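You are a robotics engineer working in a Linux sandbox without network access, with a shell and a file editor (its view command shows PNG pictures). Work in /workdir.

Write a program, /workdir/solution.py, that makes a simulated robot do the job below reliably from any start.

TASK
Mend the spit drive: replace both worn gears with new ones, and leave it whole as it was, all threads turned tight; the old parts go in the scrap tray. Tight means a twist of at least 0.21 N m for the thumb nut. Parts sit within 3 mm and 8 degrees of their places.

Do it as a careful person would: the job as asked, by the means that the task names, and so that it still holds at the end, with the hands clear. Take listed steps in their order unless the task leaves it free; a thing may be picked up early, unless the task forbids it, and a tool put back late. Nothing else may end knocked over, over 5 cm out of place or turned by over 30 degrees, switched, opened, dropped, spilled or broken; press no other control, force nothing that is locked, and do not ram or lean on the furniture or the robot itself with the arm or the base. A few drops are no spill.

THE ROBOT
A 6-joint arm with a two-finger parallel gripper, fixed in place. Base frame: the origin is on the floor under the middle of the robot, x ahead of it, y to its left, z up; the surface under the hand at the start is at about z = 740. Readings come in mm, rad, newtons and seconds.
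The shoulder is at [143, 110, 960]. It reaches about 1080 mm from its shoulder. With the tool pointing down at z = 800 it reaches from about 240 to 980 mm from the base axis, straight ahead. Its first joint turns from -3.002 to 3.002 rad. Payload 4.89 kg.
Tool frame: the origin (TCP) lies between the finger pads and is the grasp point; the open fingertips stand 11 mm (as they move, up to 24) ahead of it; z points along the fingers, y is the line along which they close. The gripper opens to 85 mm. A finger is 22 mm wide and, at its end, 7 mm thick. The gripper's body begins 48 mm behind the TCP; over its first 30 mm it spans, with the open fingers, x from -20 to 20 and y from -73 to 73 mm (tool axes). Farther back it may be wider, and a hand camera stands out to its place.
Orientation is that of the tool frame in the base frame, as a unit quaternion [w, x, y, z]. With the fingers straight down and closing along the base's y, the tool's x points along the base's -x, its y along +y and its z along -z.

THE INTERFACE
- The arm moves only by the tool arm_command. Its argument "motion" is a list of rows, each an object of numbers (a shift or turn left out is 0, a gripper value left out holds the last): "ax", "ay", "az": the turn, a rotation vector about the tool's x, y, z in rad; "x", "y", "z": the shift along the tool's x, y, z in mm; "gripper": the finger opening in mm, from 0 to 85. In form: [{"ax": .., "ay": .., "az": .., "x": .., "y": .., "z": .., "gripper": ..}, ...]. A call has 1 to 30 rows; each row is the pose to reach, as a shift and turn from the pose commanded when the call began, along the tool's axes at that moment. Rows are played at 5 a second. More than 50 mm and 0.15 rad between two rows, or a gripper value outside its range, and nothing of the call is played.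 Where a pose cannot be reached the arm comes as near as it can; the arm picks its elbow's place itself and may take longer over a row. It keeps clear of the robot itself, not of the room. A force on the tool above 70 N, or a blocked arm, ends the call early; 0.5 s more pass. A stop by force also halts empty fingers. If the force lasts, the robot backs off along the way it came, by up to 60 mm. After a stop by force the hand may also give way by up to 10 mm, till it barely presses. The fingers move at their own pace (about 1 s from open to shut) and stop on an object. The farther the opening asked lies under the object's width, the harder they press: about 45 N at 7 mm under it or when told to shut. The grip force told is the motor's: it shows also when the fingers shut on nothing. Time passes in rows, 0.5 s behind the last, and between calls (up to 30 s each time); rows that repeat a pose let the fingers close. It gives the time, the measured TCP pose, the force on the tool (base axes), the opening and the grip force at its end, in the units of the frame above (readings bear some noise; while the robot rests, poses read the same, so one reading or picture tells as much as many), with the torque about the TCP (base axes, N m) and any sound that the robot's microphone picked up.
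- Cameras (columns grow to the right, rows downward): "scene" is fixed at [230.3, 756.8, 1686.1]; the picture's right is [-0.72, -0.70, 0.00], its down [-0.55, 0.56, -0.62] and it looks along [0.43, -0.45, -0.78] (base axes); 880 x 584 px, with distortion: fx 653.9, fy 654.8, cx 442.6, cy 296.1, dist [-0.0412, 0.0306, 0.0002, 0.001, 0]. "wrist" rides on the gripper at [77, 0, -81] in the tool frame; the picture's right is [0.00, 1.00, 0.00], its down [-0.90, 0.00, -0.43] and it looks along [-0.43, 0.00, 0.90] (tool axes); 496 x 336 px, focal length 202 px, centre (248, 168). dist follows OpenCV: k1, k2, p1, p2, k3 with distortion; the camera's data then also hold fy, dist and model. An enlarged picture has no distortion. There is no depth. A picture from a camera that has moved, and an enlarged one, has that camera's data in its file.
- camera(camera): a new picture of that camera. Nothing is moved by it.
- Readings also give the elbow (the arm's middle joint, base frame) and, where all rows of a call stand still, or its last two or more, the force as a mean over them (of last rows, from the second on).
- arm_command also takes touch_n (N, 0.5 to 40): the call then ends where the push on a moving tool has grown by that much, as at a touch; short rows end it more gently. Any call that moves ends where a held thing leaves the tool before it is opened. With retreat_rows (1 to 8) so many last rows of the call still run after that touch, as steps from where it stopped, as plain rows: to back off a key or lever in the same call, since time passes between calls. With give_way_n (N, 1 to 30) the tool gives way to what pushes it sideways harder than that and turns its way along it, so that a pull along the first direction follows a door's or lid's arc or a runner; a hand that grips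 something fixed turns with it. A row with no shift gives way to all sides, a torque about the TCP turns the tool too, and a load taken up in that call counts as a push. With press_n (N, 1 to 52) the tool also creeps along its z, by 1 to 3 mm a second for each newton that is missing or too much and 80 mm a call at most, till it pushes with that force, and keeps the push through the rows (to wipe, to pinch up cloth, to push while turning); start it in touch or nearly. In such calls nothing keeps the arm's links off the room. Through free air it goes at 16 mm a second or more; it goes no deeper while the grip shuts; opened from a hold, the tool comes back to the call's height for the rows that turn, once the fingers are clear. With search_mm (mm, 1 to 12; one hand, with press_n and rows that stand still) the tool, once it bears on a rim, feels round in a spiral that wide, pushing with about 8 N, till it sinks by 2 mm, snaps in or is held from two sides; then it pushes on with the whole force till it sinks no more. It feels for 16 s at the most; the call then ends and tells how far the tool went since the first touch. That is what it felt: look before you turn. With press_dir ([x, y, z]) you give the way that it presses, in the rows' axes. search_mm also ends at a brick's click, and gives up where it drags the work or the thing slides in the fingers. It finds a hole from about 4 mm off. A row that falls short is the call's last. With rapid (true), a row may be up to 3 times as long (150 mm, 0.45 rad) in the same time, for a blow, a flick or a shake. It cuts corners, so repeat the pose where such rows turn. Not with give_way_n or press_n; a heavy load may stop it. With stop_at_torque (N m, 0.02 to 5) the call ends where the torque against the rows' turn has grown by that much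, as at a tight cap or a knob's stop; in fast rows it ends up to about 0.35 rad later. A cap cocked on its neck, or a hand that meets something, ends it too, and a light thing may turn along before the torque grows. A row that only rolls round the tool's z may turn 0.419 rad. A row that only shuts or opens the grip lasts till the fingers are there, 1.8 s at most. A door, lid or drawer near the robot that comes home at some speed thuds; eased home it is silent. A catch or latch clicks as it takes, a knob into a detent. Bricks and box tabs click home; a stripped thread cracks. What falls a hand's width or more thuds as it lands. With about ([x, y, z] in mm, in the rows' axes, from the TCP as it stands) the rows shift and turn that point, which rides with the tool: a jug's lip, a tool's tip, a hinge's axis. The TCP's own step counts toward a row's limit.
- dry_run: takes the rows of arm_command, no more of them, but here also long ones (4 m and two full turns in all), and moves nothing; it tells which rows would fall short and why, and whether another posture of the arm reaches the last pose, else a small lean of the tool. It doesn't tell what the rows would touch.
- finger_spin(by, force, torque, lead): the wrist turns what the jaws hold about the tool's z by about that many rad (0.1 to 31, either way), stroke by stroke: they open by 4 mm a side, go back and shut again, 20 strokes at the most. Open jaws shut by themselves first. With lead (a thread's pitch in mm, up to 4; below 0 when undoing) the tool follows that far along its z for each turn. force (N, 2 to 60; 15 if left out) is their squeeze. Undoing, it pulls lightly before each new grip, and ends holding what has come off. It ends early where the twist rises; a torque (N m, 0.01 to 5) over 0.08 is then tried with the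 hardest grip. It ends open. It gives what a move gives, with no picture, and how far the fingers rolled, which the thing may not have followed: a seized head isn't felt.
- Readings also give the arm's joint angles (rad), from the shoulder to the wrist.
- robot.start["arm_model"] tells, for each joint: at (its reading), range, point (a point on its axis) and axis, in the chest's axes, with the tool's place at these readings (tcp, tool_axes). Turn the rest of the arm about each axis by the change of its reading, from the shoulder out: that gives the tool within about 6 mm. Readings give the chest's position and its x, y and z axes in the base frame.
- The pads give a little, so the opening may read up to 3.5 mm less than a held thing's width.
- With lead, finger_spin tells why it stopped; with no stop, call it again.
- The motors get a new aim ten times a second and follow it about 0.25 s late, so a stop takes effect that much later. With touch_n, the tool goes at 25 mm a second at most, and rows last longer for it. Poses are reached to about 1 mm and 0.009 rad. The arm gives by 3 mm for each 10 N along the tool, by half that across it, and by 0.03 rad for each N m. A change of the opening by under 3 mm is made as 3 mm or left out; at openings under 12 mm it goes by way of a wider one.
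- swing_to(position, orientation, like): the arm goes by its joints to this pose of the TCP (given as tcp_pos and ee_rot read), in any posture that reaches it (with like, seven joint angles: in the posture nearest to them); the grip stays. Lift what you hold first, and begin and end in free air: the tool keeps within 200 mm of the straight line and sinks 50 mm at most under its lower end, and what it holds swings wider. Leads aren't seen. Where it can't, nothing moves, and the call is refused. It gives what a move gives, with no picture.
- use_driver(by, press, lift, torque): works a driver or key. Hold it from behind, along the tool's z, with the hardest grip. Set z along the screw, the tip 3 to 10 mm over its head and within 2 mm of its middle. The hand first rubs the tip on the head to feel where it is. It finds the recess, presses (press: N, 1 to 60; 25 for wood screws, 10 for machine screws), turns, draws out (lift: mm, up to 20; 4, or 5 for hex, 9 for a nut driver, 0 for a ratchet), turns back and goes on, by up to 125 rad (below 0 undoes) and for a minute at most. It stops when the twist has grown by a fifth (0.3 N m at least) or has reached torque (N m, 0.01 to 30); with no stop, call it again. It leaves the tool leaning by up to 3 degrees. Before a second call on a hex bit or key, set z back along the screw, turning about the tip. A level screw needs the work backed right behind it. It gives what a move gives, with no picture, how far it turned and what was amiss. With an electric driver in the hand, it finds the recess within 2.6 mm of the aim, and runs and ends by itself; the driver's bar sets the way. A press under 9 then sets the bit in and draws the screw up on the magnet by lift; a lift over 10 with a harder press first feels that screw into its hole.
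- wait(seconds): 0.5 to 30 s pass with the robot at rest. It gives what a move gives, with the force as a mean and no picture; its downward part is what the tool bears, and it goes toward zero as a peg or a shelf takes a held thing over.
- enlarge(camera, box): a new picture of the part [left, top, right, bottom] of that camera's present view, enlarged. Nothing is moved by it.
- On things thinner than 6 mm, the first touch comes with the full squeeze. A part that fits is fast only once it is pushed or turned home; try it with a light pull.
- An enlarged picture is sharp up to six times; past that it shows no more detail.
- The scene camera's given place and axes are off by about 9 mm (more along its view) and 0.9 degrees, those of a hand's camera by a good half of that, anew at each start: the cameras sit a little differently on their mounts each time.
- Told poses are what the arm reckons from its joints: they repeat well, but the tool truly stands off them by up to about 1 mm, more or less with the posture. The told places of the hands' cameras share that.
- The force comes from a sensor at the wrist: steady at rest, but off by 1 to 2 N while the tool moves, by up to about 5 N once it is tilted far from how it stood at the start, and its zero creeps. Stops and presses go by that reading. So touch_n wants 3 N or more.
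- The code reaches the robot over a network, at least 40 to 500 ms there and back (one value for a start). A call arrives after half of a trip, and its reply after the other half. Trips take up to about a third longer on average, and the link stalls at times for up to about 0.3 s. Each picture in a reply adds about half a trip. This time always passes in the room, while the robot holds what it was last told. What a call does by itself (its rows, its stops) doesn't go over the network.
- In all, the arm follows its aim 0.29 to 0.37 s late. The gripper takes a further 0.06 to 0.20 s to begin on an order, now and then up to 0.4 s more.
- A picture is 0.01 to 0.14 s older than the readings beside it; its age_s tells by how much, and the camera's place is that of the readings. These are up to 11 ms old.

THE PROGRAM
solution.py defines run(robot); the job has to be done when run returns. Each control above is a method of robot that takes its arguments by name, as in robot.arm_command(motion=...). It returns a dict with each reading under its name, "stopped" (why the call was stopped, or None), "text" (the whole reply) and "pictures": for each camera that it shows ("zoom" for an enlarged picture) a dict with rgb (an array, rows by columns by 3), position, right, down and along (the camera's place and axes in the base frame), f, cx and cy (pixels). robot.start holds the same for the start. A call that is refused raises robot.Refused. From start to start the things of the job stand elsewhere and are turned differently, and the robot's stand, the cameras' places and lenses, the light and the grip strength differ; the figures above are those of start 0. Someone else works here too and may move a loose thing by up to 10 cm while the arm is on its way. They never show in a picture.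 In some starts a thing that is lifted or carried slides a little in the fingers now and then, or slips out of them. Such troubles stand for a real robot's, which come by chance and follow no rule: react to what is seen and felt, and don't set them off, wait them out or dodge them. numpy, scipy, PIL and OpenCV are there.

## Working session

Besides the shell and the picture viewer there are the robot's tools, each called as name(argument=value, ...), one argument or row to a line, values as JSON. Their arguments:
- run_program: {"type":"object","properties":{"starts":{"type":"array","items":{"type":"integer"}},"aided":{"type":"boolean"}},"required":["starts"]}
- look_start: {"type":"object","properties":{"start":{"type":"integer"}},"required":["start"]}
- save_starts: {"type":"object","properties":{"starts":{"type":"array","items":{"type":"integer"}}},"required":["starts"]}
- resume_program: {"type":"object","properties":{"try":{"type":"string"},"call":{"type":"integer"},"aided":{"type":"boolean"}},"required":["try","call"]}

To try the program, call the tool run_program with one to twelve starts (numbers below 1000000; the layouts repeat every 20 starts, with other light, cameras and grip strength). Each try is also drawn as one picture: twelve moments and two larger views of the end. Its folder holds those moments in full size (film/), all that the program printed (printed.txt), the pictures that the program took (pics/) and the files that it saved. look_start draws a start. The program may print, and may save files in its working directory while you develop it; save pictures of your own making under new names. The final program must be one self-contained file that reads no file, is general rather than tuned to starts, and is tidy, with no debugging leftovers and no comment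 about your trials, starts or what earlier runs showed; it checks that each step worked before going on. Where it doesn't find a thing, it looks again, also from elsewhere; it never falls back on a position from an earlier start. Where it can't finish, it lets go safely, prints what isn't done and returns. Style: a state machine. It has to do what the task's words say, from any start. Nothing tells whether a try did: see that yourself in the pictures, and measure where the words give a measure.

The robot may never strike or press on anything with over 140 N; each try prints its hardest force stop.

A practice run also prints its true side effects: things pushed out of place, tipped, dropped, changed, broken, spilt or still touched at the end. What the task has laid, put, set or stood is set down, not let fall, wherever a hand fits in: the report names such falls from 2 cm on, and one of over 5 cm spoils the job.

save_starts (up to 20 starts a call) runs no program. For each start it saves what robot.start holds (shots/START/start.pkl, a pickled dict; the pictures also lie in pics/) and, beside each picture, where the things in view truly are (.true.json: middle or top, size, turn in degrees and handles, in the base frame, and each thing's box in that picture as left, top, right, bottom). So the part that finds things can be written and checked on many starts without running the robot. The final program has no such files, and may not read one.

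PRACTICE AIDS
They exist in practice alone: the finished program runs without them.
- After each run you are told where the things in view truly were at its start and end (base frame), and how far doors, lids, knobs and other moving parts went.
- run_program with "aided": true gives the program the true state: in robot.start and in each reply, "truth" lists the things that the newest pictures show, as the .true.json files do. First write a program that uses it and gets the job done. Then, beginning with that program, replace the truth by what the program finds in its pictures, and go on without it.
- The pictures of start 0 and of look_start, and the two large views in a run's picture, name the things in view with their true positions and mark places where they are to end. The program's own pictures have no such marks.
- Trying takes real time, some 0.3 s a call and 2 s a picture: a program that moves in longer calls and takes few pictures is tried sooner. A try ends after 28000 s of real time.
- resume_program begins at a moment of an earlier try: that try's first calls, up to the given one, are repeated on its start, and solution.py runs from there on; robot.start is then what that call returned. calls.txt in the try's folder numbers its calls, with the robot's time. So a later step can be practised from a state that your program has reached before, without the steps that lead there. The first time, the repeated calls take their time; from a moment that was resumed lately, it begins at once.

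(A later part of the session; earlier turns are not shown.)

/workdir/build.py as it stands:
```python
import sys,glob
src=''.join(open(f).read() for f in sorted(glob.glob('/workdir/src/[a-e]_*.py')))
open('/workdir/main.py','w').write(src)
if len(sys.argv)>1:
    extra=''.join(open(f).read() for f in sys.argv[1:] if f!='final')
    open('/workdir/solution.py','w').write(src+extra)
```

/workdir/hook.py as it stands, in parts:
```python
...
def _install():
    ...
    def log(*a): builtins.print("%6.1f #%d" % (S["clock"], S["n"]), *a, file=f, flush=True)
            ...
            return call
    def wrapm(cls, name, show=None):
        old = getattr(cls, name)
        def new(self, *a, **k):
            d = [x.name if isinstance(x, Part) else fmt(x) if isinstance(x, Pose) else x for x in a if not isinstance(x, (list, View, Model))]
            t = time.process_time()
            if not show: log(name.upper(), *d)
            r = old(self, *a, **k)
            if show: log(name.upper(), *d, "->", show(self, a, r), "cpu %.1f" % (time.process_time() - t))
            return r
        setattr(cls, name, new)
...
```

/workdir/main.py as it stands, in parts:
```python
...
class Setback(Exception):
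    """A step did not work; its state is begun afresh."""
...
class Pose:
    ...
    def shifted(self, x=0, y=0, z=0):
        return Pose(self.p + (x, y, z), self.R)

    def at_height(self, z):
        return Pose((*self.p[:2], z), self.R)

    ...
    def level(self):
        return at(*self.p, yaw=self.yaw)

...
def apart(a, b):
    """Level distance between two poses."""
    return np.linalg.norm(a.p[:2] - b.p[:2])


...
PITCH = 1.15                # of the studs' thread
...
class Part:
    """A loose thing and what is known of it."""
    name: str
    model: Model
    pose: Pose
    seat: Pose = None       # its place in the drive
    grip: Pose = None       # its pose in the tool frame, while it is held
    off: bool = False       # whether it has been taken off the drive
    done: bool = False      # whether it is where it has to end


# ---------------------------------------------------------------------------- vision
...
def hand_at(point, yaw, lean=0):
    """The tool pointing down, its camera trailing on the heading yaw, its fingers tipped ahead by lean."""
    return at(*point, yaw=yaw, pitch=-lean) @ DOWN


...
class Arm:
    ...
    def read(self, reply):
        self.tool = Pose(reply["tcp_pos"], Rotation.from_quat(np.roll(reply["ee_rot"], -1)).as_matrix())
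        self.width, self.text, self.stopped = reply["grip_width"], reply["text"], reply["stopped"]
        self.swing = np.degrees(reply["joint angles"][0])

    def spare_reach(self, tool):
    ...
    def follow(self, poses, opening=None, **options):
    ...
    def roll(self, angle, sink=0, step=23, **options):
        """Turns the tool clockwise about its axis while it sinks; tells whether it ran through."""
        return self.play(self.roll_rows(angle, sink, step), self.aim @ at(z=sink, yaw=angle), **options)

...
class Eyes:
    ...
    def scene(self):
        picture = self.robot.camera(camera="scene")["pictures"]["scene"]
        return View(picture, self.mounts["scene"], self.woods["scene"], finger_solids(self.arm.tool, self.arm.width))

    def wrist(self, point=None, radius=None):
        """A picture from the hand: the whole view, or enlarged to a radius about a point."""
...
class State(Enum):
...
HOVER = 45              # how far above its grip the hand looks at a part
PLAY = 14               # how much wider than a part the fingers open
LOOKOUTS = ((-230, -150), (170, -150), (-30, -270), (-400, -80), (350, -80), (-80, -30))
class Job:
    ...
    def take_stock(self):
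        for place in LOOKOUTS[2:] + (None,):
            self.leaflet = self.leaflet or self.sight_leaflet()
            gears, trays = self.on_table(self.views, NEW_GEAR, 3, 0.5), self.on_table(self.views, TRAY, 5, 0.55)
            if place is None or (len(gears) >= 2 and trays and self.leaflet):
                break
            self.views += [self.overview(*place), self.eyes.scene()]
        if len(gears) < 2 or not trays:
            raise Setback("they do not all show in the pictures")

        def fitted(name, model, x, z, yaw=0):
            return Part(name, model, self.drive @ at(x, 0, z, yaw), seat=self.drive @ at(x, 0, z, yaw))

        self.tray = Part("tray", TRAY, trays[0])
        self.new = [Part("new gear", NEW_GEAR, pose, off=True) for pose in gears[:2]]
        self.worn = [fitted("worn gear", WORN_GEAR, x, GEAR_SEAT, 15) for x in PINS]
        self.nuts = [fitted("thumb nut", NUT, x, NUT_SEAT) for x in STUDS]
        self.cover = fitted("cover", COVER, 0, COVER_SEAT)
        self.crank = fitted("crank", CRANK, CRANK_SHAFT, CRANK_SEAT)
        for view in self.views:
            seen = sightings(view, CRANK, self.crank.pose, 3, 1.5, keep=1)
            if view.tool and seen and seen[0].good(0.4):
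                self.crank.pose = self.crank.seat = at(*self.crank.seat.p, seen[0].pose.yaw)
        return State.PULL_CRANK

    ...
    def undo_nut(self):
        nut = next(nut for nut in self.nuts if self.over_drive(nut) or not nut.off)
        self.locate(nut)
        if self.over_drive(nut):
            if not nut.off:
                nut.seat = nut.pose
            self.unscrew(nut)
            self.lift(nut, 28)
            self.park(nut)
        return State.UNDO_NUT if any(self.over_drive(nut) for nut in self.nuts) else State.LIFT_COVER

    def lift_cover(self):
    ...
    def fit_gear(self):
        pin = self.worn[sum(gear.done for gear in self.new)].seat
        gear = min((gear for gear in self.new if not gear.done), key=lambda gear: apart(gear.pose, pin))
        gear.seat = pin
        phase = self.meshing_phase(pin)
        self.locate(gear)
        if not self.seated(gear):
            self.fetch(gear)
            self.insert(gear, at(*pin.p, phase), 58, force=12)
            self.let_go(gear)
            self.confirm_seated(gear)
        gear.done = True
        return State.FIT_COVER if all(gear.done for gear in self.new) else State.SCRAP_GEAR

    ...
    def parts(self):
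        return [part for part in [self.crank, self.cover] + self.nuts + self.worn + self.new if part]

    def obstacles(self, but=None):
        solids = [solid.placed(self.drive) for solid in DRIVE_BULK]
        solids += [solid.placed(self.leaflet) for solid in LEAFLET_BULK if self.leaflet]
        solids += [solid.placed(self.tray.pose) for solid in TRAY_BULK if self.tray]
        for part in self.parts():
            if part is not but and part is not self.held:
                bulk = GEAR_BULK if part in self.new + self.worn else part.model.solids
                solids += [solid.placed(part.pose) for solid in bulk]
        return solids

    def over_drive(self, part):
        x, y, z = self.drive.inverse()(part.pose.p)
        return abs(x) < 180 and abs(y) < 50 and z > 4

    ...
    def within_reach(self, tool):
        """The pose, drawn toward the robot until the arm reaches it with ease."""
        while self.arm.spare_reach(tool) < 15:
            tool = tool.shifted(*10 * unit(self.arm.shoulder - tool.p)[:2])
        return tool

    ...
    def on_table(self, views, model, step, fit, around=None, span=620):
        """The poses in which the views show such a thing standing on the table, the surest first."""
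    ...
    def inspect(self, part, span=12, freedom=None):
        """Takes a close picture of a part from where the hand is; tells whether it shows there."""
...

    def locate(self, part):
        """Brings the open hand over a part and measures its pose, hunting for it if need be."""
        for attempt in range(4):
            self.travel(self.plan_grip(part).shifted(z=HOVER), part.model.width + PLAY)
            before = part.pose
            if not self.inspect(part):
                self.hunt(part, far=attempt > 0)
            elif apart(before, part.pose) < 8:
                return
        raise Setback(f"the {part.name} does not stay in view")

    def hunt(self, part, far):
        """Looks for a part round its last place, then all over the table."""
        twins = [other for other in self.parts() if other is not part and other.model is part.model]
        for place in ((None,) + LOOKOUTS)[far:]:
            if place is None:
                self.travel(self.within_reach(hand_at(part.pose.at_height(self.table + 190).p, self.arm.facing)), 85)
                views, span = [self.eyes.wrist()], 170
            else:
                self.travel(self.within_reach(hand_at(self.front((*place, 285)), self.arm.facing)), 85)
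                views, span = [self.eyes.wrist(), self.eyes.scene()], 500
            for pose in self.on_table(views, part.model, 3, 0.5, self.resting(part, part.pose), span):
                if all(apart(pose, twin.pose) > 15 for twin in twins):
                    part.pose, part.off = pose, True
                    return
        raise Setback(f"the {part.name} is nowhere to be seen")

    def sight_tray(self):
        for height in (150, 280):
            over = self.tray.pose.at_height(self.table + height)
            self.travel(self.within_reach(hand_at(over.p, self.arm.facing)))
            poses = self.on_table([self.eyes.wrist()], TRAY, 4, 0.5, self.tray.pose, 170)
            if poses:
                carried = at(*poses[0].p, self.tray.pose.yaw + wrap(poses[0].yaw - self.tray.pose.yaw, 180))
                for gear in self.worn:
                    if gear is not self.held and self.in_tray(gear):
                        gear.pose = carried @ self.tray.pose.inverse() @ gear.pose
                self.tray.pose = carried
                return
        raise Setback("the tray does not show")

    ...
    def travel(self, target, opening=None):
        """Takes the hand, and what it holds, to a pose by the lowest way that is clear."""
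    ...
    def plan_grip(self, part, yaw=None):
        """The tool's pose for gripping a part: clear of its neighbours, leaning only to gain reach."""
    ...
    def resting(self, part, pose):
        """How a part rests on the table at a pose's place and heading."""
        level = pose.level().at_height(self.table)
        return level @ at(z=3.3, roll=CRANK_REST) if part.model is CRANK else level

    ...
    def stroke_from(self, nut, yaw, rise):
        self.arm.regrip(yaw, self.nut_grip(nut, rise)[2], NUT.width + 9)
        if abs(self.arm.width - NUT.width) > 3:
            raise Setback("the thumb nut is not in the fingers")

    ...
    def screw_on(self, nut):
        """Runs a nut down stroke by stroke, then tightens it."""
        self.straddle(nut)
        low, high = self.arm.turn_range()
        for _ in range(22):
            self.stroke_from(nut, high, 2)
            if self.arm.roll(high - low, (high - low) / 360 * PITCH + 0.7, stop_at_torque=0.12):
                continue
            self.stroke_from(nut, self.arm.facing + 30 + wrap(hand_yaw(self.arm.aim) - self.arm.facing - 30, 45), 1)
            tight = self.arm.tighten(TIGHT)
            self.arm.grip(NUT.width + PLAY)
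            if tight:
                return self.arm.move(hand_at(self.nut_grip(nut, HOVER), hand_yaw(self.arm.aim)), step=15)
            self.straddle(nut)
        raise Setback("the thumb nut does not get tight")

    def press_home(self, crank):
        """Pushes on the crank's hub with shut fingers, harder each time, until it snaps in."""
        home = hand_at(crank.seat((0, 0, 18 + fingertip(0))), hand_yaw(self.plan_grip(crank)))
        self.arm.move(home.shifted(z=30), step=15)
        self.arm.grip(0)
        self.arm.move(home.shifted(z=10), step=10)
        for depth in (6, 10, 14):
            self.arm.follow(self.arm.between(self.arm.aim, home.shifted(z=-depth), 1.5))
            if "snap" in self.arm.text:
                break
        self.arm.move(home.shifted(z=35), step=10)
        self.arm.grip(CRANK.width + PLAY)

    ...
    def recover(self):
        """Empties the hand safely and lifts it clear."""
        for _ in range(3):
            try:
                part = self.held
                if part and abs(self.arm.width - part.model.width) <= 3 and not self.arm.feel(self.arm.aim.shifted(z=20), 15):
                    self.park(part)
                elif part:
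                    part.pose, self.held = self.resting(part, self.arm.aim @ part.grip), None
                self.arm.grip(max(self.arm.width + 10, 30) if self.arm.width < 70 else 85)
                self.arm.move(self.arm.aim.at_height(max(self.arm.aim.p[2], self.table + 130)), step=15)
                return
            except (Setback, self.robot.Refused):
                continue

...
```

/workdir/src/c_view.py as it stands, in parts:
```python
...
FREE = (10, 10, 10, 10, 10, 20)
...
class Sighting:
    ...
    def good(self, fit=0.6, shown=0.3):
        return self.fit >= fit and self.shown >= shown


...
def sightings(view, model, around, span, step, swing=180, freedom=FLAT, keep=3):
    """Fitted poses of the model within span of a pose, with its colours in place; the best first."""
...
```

```bash
cd /workdir && cat > ed.py <<'EOF'
def sub(p,a,b,n=1):
    s=open(p).read(); assert s.count(a)>=1,(p,a); open(p,'w').write(s.replace(a,b) if n==0 else s.replace(a,b,n))
def between(p,a,b,new):
    s=open(p).read(); i=s.index(a); j=s.index(b,i); open(p,'w').write(s[:i]+new+s[j:])
G,P,V,A,J=['/workdir/src/%s.py'%n for n in 'a_geo b_parts c_view d_arm e_job'.split()]
EOF
python3 - <<'EOF'
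from ed import *
sub(P,'''    off: bool = False       # whether it has been taken off the drive
''','''    off: bool = False       # whether it has been taken off the drive
    aside: bool = False     # whether it has been laid aside
    lost: bool = False      # whether it has fallen and has to be looked for
''')
sub(A,'''        self.swing = np.degrees(reply["joint angles"][0])
''','''        self.swing, self.push = np.degrees(reply["joint angles"][0]), reply["wrist_force"][2]
''')
sub(J,'''        nut = next(nut for nut in self.nuts if self.over_drive(nut) or not nut.off)
''','''        nut = next(nut for nut in self.nuts if not nut.aside)
''')
sub(J,'''        return State.UNDO_NUT if any(self.over_drive(nut) for nut in self.nuts) else State.LIFT_COVER
''','''        nut.aside = True
        return State.LIFT_COVER if all(nut.aside for nut in self.nuts) else State.UNDO_NUT
''')
sub(J,'''        pin = self.worn[sum(gear.done for gear in self.new)].seat
        gear = min((gear for gear in self.new if not gear.done), key=lambda gear: apart(gear.pose, pin))
        gear.seat = pin
''','''        gear, pin = next((new, worn.seat) for new, worn in zip(self.new, self.worn) if not new.done)
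        gear.seat = pin
''')
sub(J,'''for pose in gears[:2]]
''','''for pose in gears[:2]]
        self.new.sort(key=lambda gear: apart(gear.pose, self.drive))
''')
sub(J,'''            if part is not but and part is not self.held:''','''            if part is not but and part is not self.held and not part.lost:''')
between(J,'    def locate(','    def sight_tray(','''    def locate(self, part):
        """Brings the open hand over a part and measures its pose, hunting for it if need be."""
        for attempt in range(5):
            if part.lost:
                self.hunt(part, far=attempt > 2)
            self.travel(self.plan_grip(part).shifted(z=HOVER), part.model.width + PLAY)
            before = part.pose
            part.lost = not self.inspect(part, freedom=FREE if part.lost else None)
            if not part.lost and apart(before, part.pose) < 8:
                return
        raise Setback(f"the {part.name} does not stay in view")

    def hunt(self, part, far):
        """Looks for a part round its last place, then all over the table."""
        twins = [other for other in self.parts() if other is not part and other.model is part.model and not other.lost]
        for place in ((None,) + LOOKOUTS)[far:]:
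            if place is None:
                self.travel(self.within_reach(hand_at(part.pose.at_height(self.table + 190).p, self.arm.facing)), 85)
                views, span = [self.eyes.wrist()], 170
            else:
                self.travel(self.within_reach(hand_at(self.front((*place, 285)), self.arm.facing)), 85)
                views, span = [self.eyes.wrist(), self.eyes.scene()], 500
            poses = self.on_table(views, part.model, 3, 0.5, self.resting(part, part.pose), span)
            for rise in (8, 18, 28, 38, 48):
                seen = sightings(views[0], part.model, part.pose.level().at_height(self.table + rise), 70, 3, freedom=FREE)
                poses += [one.pose for one in seen if one.good(0.55)]
            for pose in poses:
                if all(apart(pose, twin.pose) > 15 for twin in twins):
                    part.pose = pose
                    return
        raise Setback(f"the {part.name} is nowhere to be seen")

''')
sub(J,'''        for _ in range(22):
            self.stroke_from(nut, high, 2)
            if self.arm.roll(high - low, (high - low) / 360 * PITCH + 0.7, stop_at_torque=0.12):
''','''        for stroke in range(22):
            self.stroke_from(nut, high, 2)
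            step = 23 if (stroke + 1) * (high - low) < 5.7 * 360 else 12
            if self.arm.roll(high - low, (high - low) / 360 * PITCH + 0.7, step, stop_at_torque=0.12):
''')
sub(J,'''        for depth in (6, 10, 14):
            self.arm.follow(self.arm.between(self.arm.aim, home.shifted(z=-depth), 1.5))
            if "snap" in self.arm.text:
''','''        for depth in range(6, 27, 4):
            self.arm.follow(self.arm.between(self.arm.aim, home.shifted(z=-depth), 1.5))
            if "snap" in self.arm.text or self.arm.push > 48:
''')
sub(J,'''                    part.pose, self.held = self.resting(part, self.arm.aim @ part.grip), None
''','''                    part.pose, part.lost, self.held = self.arm.aim @ part.grip, True, None
''')
EOF
python3 - <<'EOF'
s=open('/workdir/hook.py').read()
s=s.replace('''            if not show: log(name.upper(), *d)
''','''            if not show: log(name.upper(), *d)
            if name.upper() in State.__members__: dump(self, name)
''').replace('''    def wrapm(''','''    def dump(j, name):
        strip = lambda o, *ks: {k: v for k, v in vars(o).items() if k not in ks}
        flat = lambda x: {"__": type(x).__name__, **{k: flat(v) for k, v in vars(x).items() if k != "model"}} if isinstance(x, (Pose, Part)) else [flat(v) for v in x] if isinstance(x, list) else {k: flat(v) for k, v in x.items()} if isinstance(x, dict) else x
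        pickle.dump(flat({"state": name, "job": strip(j, "robot", "arm", "eyes", "views", "blocked"), "arm": strip(j.arm, "robot"), "eyes": strip(j.eyes, "robot", "arm")}), open("state_%03d.pkl" % S["n"], "wb"))
    def wrapm(''')
open('/workdir/hook.py','w').write(s)
EOF
python3 build.py hook.py && python3 -c "import solution"
```

```text
(no output)
```

run_program(
  starts=[1,2,3,6,7,9,10,11,12,13,14,15],
  aided=true,
)

```text
start 1: the program ran to its end; ended at 829 s after 347 calls; force stops 0; side effects: none; picture: runs/018_start1/film.png
truly, at the start (base frame, mm): spit gear middle [735.0, 355.0, 770.0], turned -90.0 degrees; spit gear middle [735.0, 271.0, 770.0], turned -90.0 degrees; spit gear middle [735.0, 187.0, 770.0], turned -90.0 degrees; idler gear middle [578.0, 437.0, 752.0], turned 6.0 degrees; idler gear middle [876.0, 427.0, 752.0], turned -129.0 degrees; crank gear middle [734.0, 145.0, 773.0], turned -75.0 degrees; drive cover middle [735.0, 250.0, 787.0], turned -90.0 degrees; thumb nut middle [735.0, 404.0, 785.0], turned -90.0 degrees; thumb nut middle [735.0, 96.0, 785.0], turned -90.0 degrees; hand crank middle [711.0, 139.0, 814.0], turned -75.0 degrees; scrap tray top [700.0, -55.0, 744.0], turned -90.0 degrees; scrap tray middle [700.0, -55.0, 755.0], turned -90.0 degrees; leaflet middle [926.0, 131.0, 873.0], turned -97.0 degrees
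truly, at the end (base frame, mm): spit gear middle [735.0, 355.0, 770.0], turned -90.0 degrees; spit gear middle [735.0, 271.0, 770.0], turned -90.0 degrees; spit gear middle [735.0, 187.0, 770.0], turned -90.0 degrees; crank gear middle [735.0, 145.0, 773.0], turned -77.0 degrees; drive cover middle [736.0, 249.0, 787.0], turned -90.0 degrees; thumb nut middle [735.0, 404.0, 785.0], turned -110.0 degrees; thumb nut middle [735.0, 96.0, 785.0], turned -149.0 degrees; hand crank middle [711.0, 139.0, 814.0], turned -76.0 degrees; worn gear middle [701.0, -82.0, 756.0], turned -67.0 degrees; worn gear middle [701.0, -28.0, 756.0], turned -68.0 degrees; scrap tray top [700.0, -55.0, 744.0], turned -90.0 degrees; scrap tray middle [700.0, -55.0, 755.0], turned -90.0 degrees; leaflet middle [926.0, 131.0, 873.0], turned -97.0 degrees
478 Setback while trying to tighten the thumb nuts: the thumb nut does not go down to its place
604 Setback while trying to tighten the thumb nuts: the thumb nut does not sit in its place
636 Setback while trying to tighten the thumb nuts: the thumb nut does not sit in its place
828 The spit drive is mended.

start 2: the program ran to its end; ended at 853 s after 346 calls; force stops 0; side effects: none; picture: runs/018_start2/film.png
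truly, at the start (base frame, mm): spit gear middle [685.0, 405.0, 770.0], turned -90.0 degrees; spit gear middle [685.0, 321.0, 770.0], turned -90.0 degrees; spit gear middle [685.0, 237.0, 770.0], turned -90.0 degrees; idler gear middle [776.0, 354.0, 752.0], turned 48.0 degrees; idler gear middle [597.0, 601.0, 752.0], turned -34.0 degrees; crank gear middle [684.0, 195.0, 773.0], turned -75.0 degrees; drive cover middle [685.0, 300.0, 787.0], turned -90.0 degrees; thumb nut middle [685.0, 454.0, 785.0], turned -90.0 degrees; thumb nut middle [685.0, 146.0, 785.0], turned -90.0 degrees; hand crank middle [661.0, 189.0, 814.0], turned -75.0 degrees; scrap tray top [635.0, 65.0, 744.0], turned 140.0 degrees
truly, at the end (base frame, mm): spit gear middle [685.0, 405.0, 770.0], turned -90.0 degrees; spit gear middle [685.0, 321.0, 770.0], turned -90.0 degrees; spit gear middle [685.0, 237.0, 770.0], turned -90.0 degrees; crank gear middle [685.0, 195.0, 773.0], turned -78.0 degrees; drive cover middle [686.0, 300.0, 787.0], turned -90.0 degrees; thumb nut middle [685.0, 454.0, 785.0], turned -154.0 degrees; thumb nut middle [685.0, 146.0, 785.0], turned 142.0 degrees; hand crank middle [662.0, 189.0, 814.0], turned -77.0 degrees; worn gear middle [657.0, 48.0, 756.0], turned -67.0 degrees; worn gear middle [615.0, 82.0, 756.0], turned -67.0 degrees; scrap tray top [635.0, 65.0, 744.0], turned 140.0 degrees; scrap tray middle [635.0, 65.0, 755.0], turned 140.0 degrees
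532 Setback while trying to tighten the thumb nuts: the thumb nut does not sit in its place
565 Setback while trying to tighten the thumb nuts: the thumb nut does not sit in its place
600 Setback while trying to tighten the thumb nuts: the thumb nut does not sit in its place
632 Setback while trying to tighten the thumb nuts: the thumb nut does not sit in its place
667 Setback while trying to tighten the thumb nuts: the thumb nut does not sit in its place
853 The spit drive is mended.

start 3: the program ran to its end; ended at 779 s after 294 calls; force stops 0; side effects: none; picture: runs/018_start3/film.png
truly, at the start (base frame, mm): spit gear middle [635.0, 605.0, 770.0], turned -90.0 degrees; spit gear middle [635.0, 521.0, 770.0], turned -90.0 degrees; spit gear middle [635.0, 437.0, 770.0], turned -90.0 degrees; idler gear middle [656.0, 742.0, 752.0], turned -132.0 degrees; idler gear middle [464.0, 554.0, 752.0], turned -135.0 degrees; crank gear middle [634.0, 395.0, 773.0], turned -75.0 degrees; drive cover middle [635.0, 500.0, 787.0], turned -90.0 degrees; thumb nut middle [635.0, 654.0, 785.0], turned -90.0 degrees; thumb nut middle [635.0, 346.0, 785.0], turned -90.0 degrees; hand crank middle [611.0, 389.0, 814.0], turned -75.0 degrees; scrap tray top [584.0, 269.0, 744.0], turned -20.0 degrees; scrap tray middle [584.0, 269.0, 755.0], turned -20.0 degrees
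truly, at the end (base frame, mm): spit gear middle [635.0, 605.0, 770.0], turned -90.0 degrees; spit gear middle [635.0, 521.0, 770.0], turned -90.0 degrees; spit gear middle [635.0, 437.0, 770.0], turned -90.0 degrees; crank gear middle [635.0, 395.0, 773.0], turned -79.0 degrees; drive cover middle [635.0, 500.0, 787.0], turned -90.0 degrees; thumb nut middle [547.0, 660.0, 748.0], turned -113.0 degrees; thumb nut middle [635.0, 346.0, 785.0], turned -142.0 degrees; hand crank middle [517.0, 412.0, 762.0], turned -75.0 degrees; worn gear middle [608.0, 261.0, 756.0], turned -68.0 degrees; worn gear middle [559.0, 278.0, 756.0], turned -68.0 degrees; scrap tray top [584.0, 269.0, 744.0], turned -20.0 degrees; scrap tray middle [584.0, 269.0, 755.0], turned -20.0 degrees
595 Setback while trying to tighten the thumb nuts: the thumb nut does not sit in its place
631 Setback while trying to tighten the thumb nuts: the thumb nut does not sit in its place
666 Setback while trying to tighten the thumb nuts: the thumb nut does not sit in its place
701 Setback while trying to tighten the thumb nuts: the thumb nut does not sit in its place
737 Setback while trying to tighten the thumb nuts: the thumb nut does not sit in its place
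773 Setback while trying to tighten the thumb nuts: the thumb nut does not sit in its place
779 Not done: could not tighten the thumb nuts. Not in its final place: crank, thumb nut, thumb nut.

start 6: the program ran to its end; ended at 785 s after 292 calls; force stops 0; side effects: none; picture: runs/018_start6/film.png
truly, at the start (base frame, mm): spit gear middle [877.0, -162.0, 770.0], turned -135.0 degrees; spit gear middle [818.0, -222.0, 770.0], turned -135.0 degrees; spit gear middle [758.0, -281.0, 770.0], turned -135.0 degrees; idler gear middle [804.0, -51.0, 752.0], turned 32.0 degrees; idler gear middle [913.0, 40.0, 752.0], turned -109.0 degrees; crank gear middle [728.0, -310.0, 773.0], turned -120.0 degrees; drive cover middle [803.0, -237.0, 787.0], turned -135.0 degrees; thumb nut middle [912.0, -128.0, 785.0], turned -135.0 degrees; thumb nut middle [694.0, -345.0, 785.0], turned -135.0 degrees; hand crank middle [707.0, -299.0, 814.0], turned -120.0 degrees; scrap tray top [562.0, -428.0, 744.0], turned -135.0 degrees; scrap tray middle [562.0, -428.0, 755.0], turned -135.0 degrees
truly, at the end (base frame, mm): spit gear middle [877.0, -162.0, 770.0], turned -135.0 degrees; spit gear middle [818.0, -222.0, 770.0], turned -135.0 degrees; spit gear middle [758.0, -281.0, 770.0], turned -134.0 degrees; crank gear middle [728.0, -311.0, 773.0], turned -123.0 degrees; drive cover middle [803.0, -237.0, 787.0], turned -135.0 degrees; thumb nut middle [912.0, -128.0, 785.0], turned 159.0 degrees; thumb nut middle [694.0, -345.0, 785.0], turned 163.0 degrees; hand crank middle [707.0, -299.0, 814.0], turned -118.0 degrees; worn gear middle [544.0, -448.0, 756.0], turned -113.0 degrees; worn gear middle [582.0, -409.0, 756.0], turned -112.0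 degrees; scrap tray top [562.0, -428.0, 744.0], turned -135.0 degrees; scrap tray middle [562.0, -428.0, 755.0], turned -135.0 degrees; leaflet middle [1015.0, -283.0, 873.0], turned -128.0 degrees
591 Setback while trying to tighten the thumb nuts: the thumb nut does not sit in its place
784 The spit drive is mended.

start 7: the program ran to its end; ended at 1059 s after 205 calls; force stops 0; side effects: none; picture: runs/018_start7/film.png
truly, at the start (base frame, mm): spit gear middle [685.0, 505.0, 770.0], turned -90.0 degrees; spit gear middle [685.0, 421.0, 770.0], turned -90.0 degrees; spit gear middle [685.0, 337.0, 770.0], turned -90.0 degrees; idler gear middle [550.0, 610.0, 752.0], turned 26.0 degrees; idler gear middle [727.0, 669.0, 752.0], turned -80.0 degrees; crank gear middle [684.0, 295.0, 773.0], turned -75.0 degrees; drive cover middle [685.0, 400.0, 787.0], turned -90.0 degrees; thumb nut middle [685.0, 554.0, 785.0], turned -90.0 degrees; thumb nut middle [685.0, 246.0, 785.0], turned -90.0 degrees; hand crank middle [661.0, 289.0, 814.0], turned -75.0 degrees; scrap tray top [650.0, 95.0, 744.0], turned -90.0 degrees; scrap tray middle [650.0, 95.0, 755.0], turned -90.0 degrees
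truly, at the end (base frame, mm): spit gear middle [685.0, 505.0, 770.0], turned -90.0 degrees; spit gear middle [685.0, 421.0, 770.0], turned -90.0 degrees; spit gear middle [685.0, 337.0, 770.0], turned -90.0 degrees; idler gear middle [550.0, 610.0, 752.0], turned 26.0 degrees; idler gear middle [727.0, 669.0, 752.0], turned -80.0 degrees; crank gear middle [685.0, 295.0, 773.0], turned -78.0 degrees; drive cover middle [685.0, 400.0, 787.0], turned -90.0 degrees; thumb nut middle [685.0, 554.0, 785.0], turned -90.0 degrees; thumb nut middle [685.0, 246.0, 785.0], turned -90.0 degrees; hand crank middle [616.0, 222.0, 751.0], turned -92.0 degrees; scrap tray top [650.0, 95.0, 744.0], turned -90.0 degrees; scrap tray middle [650.0, 95.0, 755.0], turned -90.0 degrees
76 Setback while trying to pull the crank: the held part slipped out
274 Setback while trying to pull the crank: the crank is nowhere to be seen
422 Setback while trying to pull the crank: the crank is nowhere to be seen
529 Setback while trying to pull the crank: the crank is nowhere to be seen
792 Setback while trying to pull the crank: the crank does not stay in view
1033 Setback while trying to pull the crank: the crank is nowhere to be seen
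1059 Not done: could not pull the crank. Not in its final place: crank, cover, thumb nut, thumb nut, worn gear, worn gear, new gear, new gear.

start 9: the program ran to its end; ended at 727 s after 342 calls; force stops 0; side effects: none; picture: runs/018_start9/film.png
truly, at the start (base frame, mm): spit gear middle [685.0, 455.0, 770.0], turned -90.0 degrees; spit gear middle [685.0, 371.0, 770.0], turned -90.0 degrees; spit gear middle [685.0, 287.0, 770.0], turned -90.0 degrees; idler gear middle [606.0, 564.0, 752.0], turned -27.0 degrees; idler gear middle [432.0, 356.0, 752.0], turned 3.0 degrees; crank gear middle [684.0, 245.0, 773.0], turned -75.0 degrees; drive cover middle [685.0, 350.0, 787.0], turned -90.0 degrees; thumb nut middle [685.0, 504.0, 785.0], turned -90.0 degrees; thumb nut middle [685.0, 196.0, 785.0], turned -90.0 degrees; hand crank middle [661.0, 239.0, 814.0], turned -75.0 degrees; scrap tray top [650.0, 45.0, 744.0], turned -90.0 degrees; scrap tray middle [650.0, 45.0, 755.0], turned -90.0 degrees
truly, at the end (base frame, mm): spit gear middle [685.0, 455.0, 770.0], turned -90.0 degrees; spit gear middle [685.0, 371.0, 770.0], turned -90.0 degrees; spit gear middle [685.0, 287.0, 770.0], turned -90.0 degrees; crank gear middle [685.0, 245.0, 773.0], turned -78.0 degrees; drive cover middle [685.0, 350.0, 787.0], turned -90.0 degrees; thumb nut middle [536.0, 510.0, 748.0], turned -112.0 degrees; thumb nut middle [576.0, 191.0, 748.0], turned -112.0 degrees; hand crank middle [569.0, 363.0, 762.0], turned -73.0 degrees; worn gear middle [651.0, 19.0, 756.0], turned -66.0 degrees; worn gear middle [653.0, 71.0, 756.0], turned -67.0 degrees; scrap tray top [650.0, 45.0, 744.0], turned -90.0 degrees; scrap tray middle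 [650.0, 45.0, 755.0], turned -90.0 degrees
488 Setback while trying to tighten the thumb nuts: the thumb nut does not go down to its place
532 Setback while trying to tighten the thumb nuts: the thumb nut does not go down to its place
578 Setback while trying to tighten the thumb nuts: the thumb nut does not go down to its place
622 Setback while trying to tighten the thumb nuts: the thumb nut does not go down to its place
666 Setback while trying to tighten the thumb nuts: the thumb nut does not go down to its place
712 Setback while trying to tighten the thumb nuts: the thumb nut does not go down to its place
727 Not done: could not tighten the thumb nuts. Not in its final place: crank, thumb nut, thumb nut.

start 10: the program ran to its end; ended at 684 s after 276 calls; force stops 0; side effects: none; picture: runs/018_start10/film.png
truly, at the start (base frame, mm): spit gear middle [685.0, 455.0, 770.0], turned -90.0 degrees; spit gear middle [685.0, 371.0, 770.0], turned -90.0 degrees; spit gear middle [685.0, 287.0, 770.0], turned -90.0 degrees; idler gear middle [554.0, 465.0, 752.0], turned 109.0 degrees; idler gear middle [613.0, 607.0, 752.0], turned 157.0 degrees; crank gear middle [684.0, 245.0, 773.0], turned -75.0 degrees; drive cover middle [685.0, 350.0, 787.0], turned -90.0 degrees; thumb nut middle [685.0, 504.0, 785.0], turned -90.0 degrees; thumb nut middle [685.0, 196.0, 785.0], turned -90.0 degrees; hand crank middle [661.0, 239.0, 814.0], turned -75.0 degrees; scrap tray top [650.0, 45.0, 744.0], turned -90.0 degrees; scrap tray middle [650.0, 45.0, 755.0], turned -90.0 degrees
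truly, at the end (base frame, mm): spit gear middle [685.0, 455.0, 770.0], turned -90.0 degrees; spit gear middle [685.0, 371.0, 770.0], turned -90.0 degrees; spit gear middle [685.0, 287.0, 770.0], turned -90.0 degrees; crank gear middle [685.0, 245.0, 773.0], turned -76.0 degrees; drive cover middle [686.0, 350.0, 787.0], turned -90.0 degrees; thumb nut middle [685.0, 504.0, 785.0], turned -146.0 degrees; thumb nut middle [685.0, 196.0, 785.0], turned -138.0 degrees; hand crank middle [662.0, 239.0, 814.0], turned -76.0 degrees; worn gear middle [652.0, 18.0, 756.0], turned -68.0 degrees; worn gear middle [651.0, 72.0, 756.0], turned -68.0 degrees; scrap tray top [650.0, 45.0, 744.0], turned -90.0 degrees; scrap tray middle [650.0, 45.0, 755.0], turned -90.0 degrees
684 The spit drive is mended.

start 11: the program ran to its end; ended at 660 s after 274 calls; force stops 0; side effects: none; picture: runs/018_start11/film.png
truly, at the start (base frame, mm): spit gear middle [635.0, 405.0, 770.0], turned -90.0 degrees; spit gear middle [635.0, 321.0, 770.0], turned -90.0 degrees; spit gear middle [635.0, 237.0, 770.0], turned -90.0 degrees; idler gear middle [506.0, 199.0, 752.0], turned 72.0 degrees; idler gear middle [623.0, 579.0, 752.0], turned -57.0 degrees; crank gear middle [634.0, 195.0, 773.0], turned -75.0 degrees; drive cover middle [635.0, 300.0, 787.0], turned -90.0 degrees; thumb nut middle [635.0, 454.0, 785.0], turned -90.0 degrees; thumb nut middle [635.0, 146.0, 785.0], turned -90.0 degrees; hand crank middle [611.0, 189.0, 814.0], turned -75.0 degrees; scrap tray top [589.0, 66.0, 744.0], turned 155.0 degrees; scrap tray middle [589.0, 66.0, 755.0], turned 155.0 degrees
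truly, at the end (base frame, mm): spit gear middle [635.0, 405.0, 770.0], turned -90.0 degrees; spit gear middle [635.0, 321.0, 770.0], turned -90.0 degrees; spit gear middle [635.0, 237.0, 770.0], turned -90.0 degrees; crank gear middle [634.0, 195.0, 773.0], turned -76.0 degrees; drive cover middle [635.0, 300.0, 787.0], turned -90.0 degrees; thumb nut middle [635.0, 454.0, 785.0], turned -149.0 degrees; thumb nut middle [635.0, 146.0, 785.0], turned -175.0 degrees; hand crank middle [611.0, 188.0, 814.0], turned -73.0 degrees; worn gear middle [615.0, 56.0, 756.0], turned -67.0 degrees; worn gear middle [565.0, 77.0, 756.0], turned -67.0 degrees; scrap tray top [589.0, 66.0, 744.0], turned 155.0 degrees; scrap tray middle [589.0, 66.0, 755.0], turned 155.0 degrees
660 The spit drive is mended.

start 12: the program ran to its end; ended at 720 s after 289 calls; force stops 0; side effects: none; picture: runs/018_start12/film.png
truly, at the start (base frame, mm): spit gear middle [735.0, 455.0, 770.0], turned -90.0 degrees; spit gear middle [735.0, 371.0, 770.0], turned -90.0 degrees; spit gear middle [735.0, 287.0, 770.0], turned -90.0 degrees; idler gear middle [463.0, 641.0, 752.0], turned 76.0 degrees; idler gear middle [637.0, 607.0, 752.0], turned -66.0 degrees; crank gear middle [734.0, 245.0, 773.0], turned -75.0 degrees; drive cover middle [735.0, 350.0, 787.0], turned -90.0 degrees; thumb nut middle [735.0, 504.0, 785.0], turned -90.0 degrees; thumb nut middle [735.0, 196.0, 785.0], turned -90.0 degrees; hand crank middle [711.0, 239.0, 814.0], turned -75.0 degrees; scrap tray top [607.0, 234.0, 744.0], turned -129.0 degrees; scrap tray middle [607.0, 234.0, 755.0], turned -129.0 degrees
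truly, at the end (base frame, mm): spit gear middle [735.0, 455.0, 770.0], turned -90.0 degrees; spit gear middle [735.0, 371.0, 770.0], turned -90.0 degrees; spit gear middle [735.0, 287.0, 770.0], turned -89.0 degrees; crank gear middle [735.0, 245.0, 773.0], turned -78.0 degrees; drive cover middle [736.0, 350.0, 787.0], turned -90.0 degrees; thumb nut middle [735.0, 504.0, 785.0], turned -156.0 degrees; thumb nut middle [735.0, 196.0, 785.0], turned -148.0 degrees; hand crank middle [712.0, 237.0, 814.0], turned -72.0 degrees; worn gear middle [591.0, 214.0, 756.0], turned -68.0 degrees; worn gear middle [625.0, 255.0, 756.0], turned -68.0 degrees; scrap tray top [607.0, 234.0, 744.0], turned -129.0 degrees; scrap tray middle [607.0, 234.0, 755.0], turned -129.0 degrees
531 Setback while trying to tighten the thumb nuts: the thumb nut does not sit in its place
720 The spit drive is mended.

start 13: the program ran to its end; ended at 835 s after 288 calls; force stops 0; side effects: none; picture: runs/018_start13/film.png
truly, at the start (base frame, mm): spit gear middle [635.0, 505.0, 770.0], turned -90.0 degrees; spit gear middle [635.0, 421.0, 770.0], turned -90.0 degrees; spit gear middle [635.0, 337.0, 770.0], turned -90.0 degrees; idler gear middle [619.0, 811.0, 752.0], turned -146.0 degrees; idler gear middle [574.0, 676.0, 752.0], turned -142.0 degrees; crank gear middle [634.0, 295.0, 773.0], turned -75.0 degrees; drive cover middle [635.0, 400.0, 787.0], turned -90.0 degrees; thumb nut middle [635.0, 554.0, 785.0], turned -90.0 degrees; thumb nut middle [635.0, 246.0, 785.0], turned -90.0 degrees; hand crank middle [611.0, 289.0, 814.0], turned -75.0 degrees; scrap tray top [600.0, 95.0, 744.0], turned -90.0 degrees; scrap tray middle [600.0, 95.0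, 755.0], turned -90.0 degrees
truly, at the end (base frame, mm): spit gear middle [635.0, 505.0, 770.0], turned -90.0 degrees; spit gear middle [635.0, 421.0, 770.0], turned -90.0 degrees; spit gear middle [635.0, 337.0, 770.0], turned -89.0 degrees; crank gear middle [635.0, 295.0, 773.0], turned -79.0 degrees; drive cover middle [635.0, 400.0, 787.0], turned -90.0 degrees; thumb nut middle [635.0, 554.0, 785.0], turned -142.0 degrees; thumb nut middle [635.0, 246.0, 785.0], turned -148.0 degrees; hand crank middle [612.0, 288.0, 814.0], turned -73.0 degrees; worn gear middle [602.0, 68.0, 756.0], turned -68.0 degrees; worn gear middle [601.0, 120.0, 756.0], turned -68.0 degrees; scrap tray top [600.0, 95.0, 744.0], turned -90.0 degrees; scrap tray middle [600.0, 95.0, 755.0], turned -90.0 degrees
325 Setback while trying to lift the cover: the held part slipped out
835 The spit drive is mended.

start 14: the program ran to its end; ended at 710 s after 275 calls; force stops 0; side effects: none; picture: runs/018_start14/film.png
truly, at the start (base frame, mm): spit gear middle [635.0, 355.0, 770.0], turned -90.0 degrees; spit gear middle [635.0, 271.0, 770.0], turned -90.0 degrees; spit gear middle [635.0, 187.0, 770.0], turned -90.0 degrees; idler gear middle [749.0, 436.0, 752.0], turned -68.0 degrees; idler gear middle [561.0, 682.0, 752.0], turned 21.0 degrees; crank gear middle [634.0, 145.0, 773.0], turned -75.0 degrees; drive cover middle [635.0, 250.0, 787.0], turned -90.0 degrees; thumb nut middle [635.0, 404.0, 785.0], turned -90.0 degrees; thumb nut middle [635.0, 96.0, 785.0], turned -90.0 degrees; hand crank middle [611.0, 139.0, 814.0], turned -75.0 degrees; scrap tray top [600.0, -55.0, 744.0], turned -90.0 degrees; scrap tray middle [600.0,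 -55.0, 755.0], turned -90.0 degrees
truly, at the end (base frame, mm): spit gear middle [635.0, 355.0, 770.0], turned -90.0 degrees; spit gear middle [635.0, 271.0, 770.0], turned -90.0 degrees; spit gear middle [635.0, 187.0, 770.0], turned -90.0 degrees; crank gear middle [635.0, 145.0, 773.0], turned -78.0 degrees; drive cover middle [636.0, 250.0, 787.0], turned -90.0 degrees; thumb nut middle [635.0, 404.0, 785.0], turned -111.0 degrees; thumb nut middle [635.0, 96.0, 785.0], turned -151.0 degrees; hand crank middle [612.0, 139.0, 814.0], turned -76.0 degrees; worn gear middle [601.0, -82.0, 756.0], turned -68.0 degrees; worn gear middle [601.0, -28.0, 756.0], turned -68.0 degrees; scrap tray top [600.0, -55.0, 744.0], turned -90.0 degrees; scrap tray middle [600.0, -55.0, 755.0], turned -90.0 degrees
710 The spit drive is mended.

start 15: the program ran to its end; ended at 794 s after 311 calls; force stops 0; side effects: none; picture: runs/018_start15/film.png
truly, at the start (base frame, mm): spit gear middle [635.0, 355.0, 770.0], turned -90.0 degrees; spit gear middle [635.0, 271.0, 770.0], turned -90.0 degrees; spit gear middle [635.0, 187.0, 770.0], turned -90.0 degrees; idler gear middle [724.0, 570.0, 752.0], turned -176.0 degrees; idler gear middle [488.0, 365.0, 752.0], turned -109.0 degrees; crank gear middle [634.0, 145.0, 773.0], turned -75.0 degrees; drive cover middle [635.0, 250.0, 787.0], turned -90.0 degrees; thumb nut middle [635.0, 404.0, 785.0], turned -90.0 degrees; thumb nut middle [635.0, 96.0, 785.0], turned -90.0 degrees; hand crank middle [611.0, 139.0, 814.0], turned -75.0 degrees; scrap tray top [600.0, -55.0, 744.0], turned -90.0 degrees
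truly, at the end (base frame, mm): spit gear middle [635.0, 355.0, 770.0], turned -90.0 degrees; spit gear middle [635.0, 271.0, 770.0], turned -90.0 degrees; spit gear middle [635.0, 187.0, 770.0], turned -90.0 degrees; crank gear middle [635.0, 145.0, 773.0], turned -78.0 degrees; drive cover middle [636.0, 250.0, 787.0], turned -90.0 degrees; thumb nut middle [566.0, 470.0, 748.0], turned -112.0 degrees; thumb nut middle [635.0, 96.0, 785.0], turned -153.0 degrees; hand crank middle [373.0, 146.0, 762.0], turned -76.0 degrees; worn gear middle [599.0, -81.0, 756.0], turned -68.0 degrees; worn gear middle [601.0, -30.0, 756.0], turned -68.0 degrees; scrap tray top [600.0, -55.0, 744.0], turned -90.0 degrees; scrap tray middle [600.0, -55.0, 755.0], turned -90.0 degrees
141 Setback while trying to pull the crank: a pose was out of reach
150 Setback while trying to pull the crank: the crank is not in the fingers
412 Setback while trying to fit the new gears: the new gear is not in the fingers
625 Setback while trying to tighten the thumb nuts: the thumb nut does not sit in its place
658 Setback while trying to tighten the thumb nuts: the thumb nut does not sit in its place
691 Setback while trying to tighten the thumb nuts: the thumb nut does not sit in its place
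723 Setback while trying to tighten the thumb nuts: the thumb nut does not sit in its place
756 Setback while trying to tighten the thumb nuts: the thumb nut does not sit in its place
788 Setback while trying to tighten the thumb nuts: the thumb nut does not sit in its place
794 Not done: could not tighten the thumb nuts. Not in its final place: crank, thumb nut, thumb nut.
```

```bash
cd /workdir; ls; wc -l src/*.py
```

```text
__pycache__
build.py
cal.pkl
dev.py
dims.py
dims2.py
dims3.py
ed.py
exp1.py
hook.py
lay.png
lay.py
m.png
m2.png
main.py
mont.py
ortho.py
pics
rect.py
rp.py
runs
shots
solution.py
src
start0
t1.py
t2.py
t3.py
t4.py
t5.py
  141 src/a_geo.py
  152 src/b_parts.py
  262 src/c_view.py
  199 src/d_arm.py
  657 src/e_job.py
 1411 total
```

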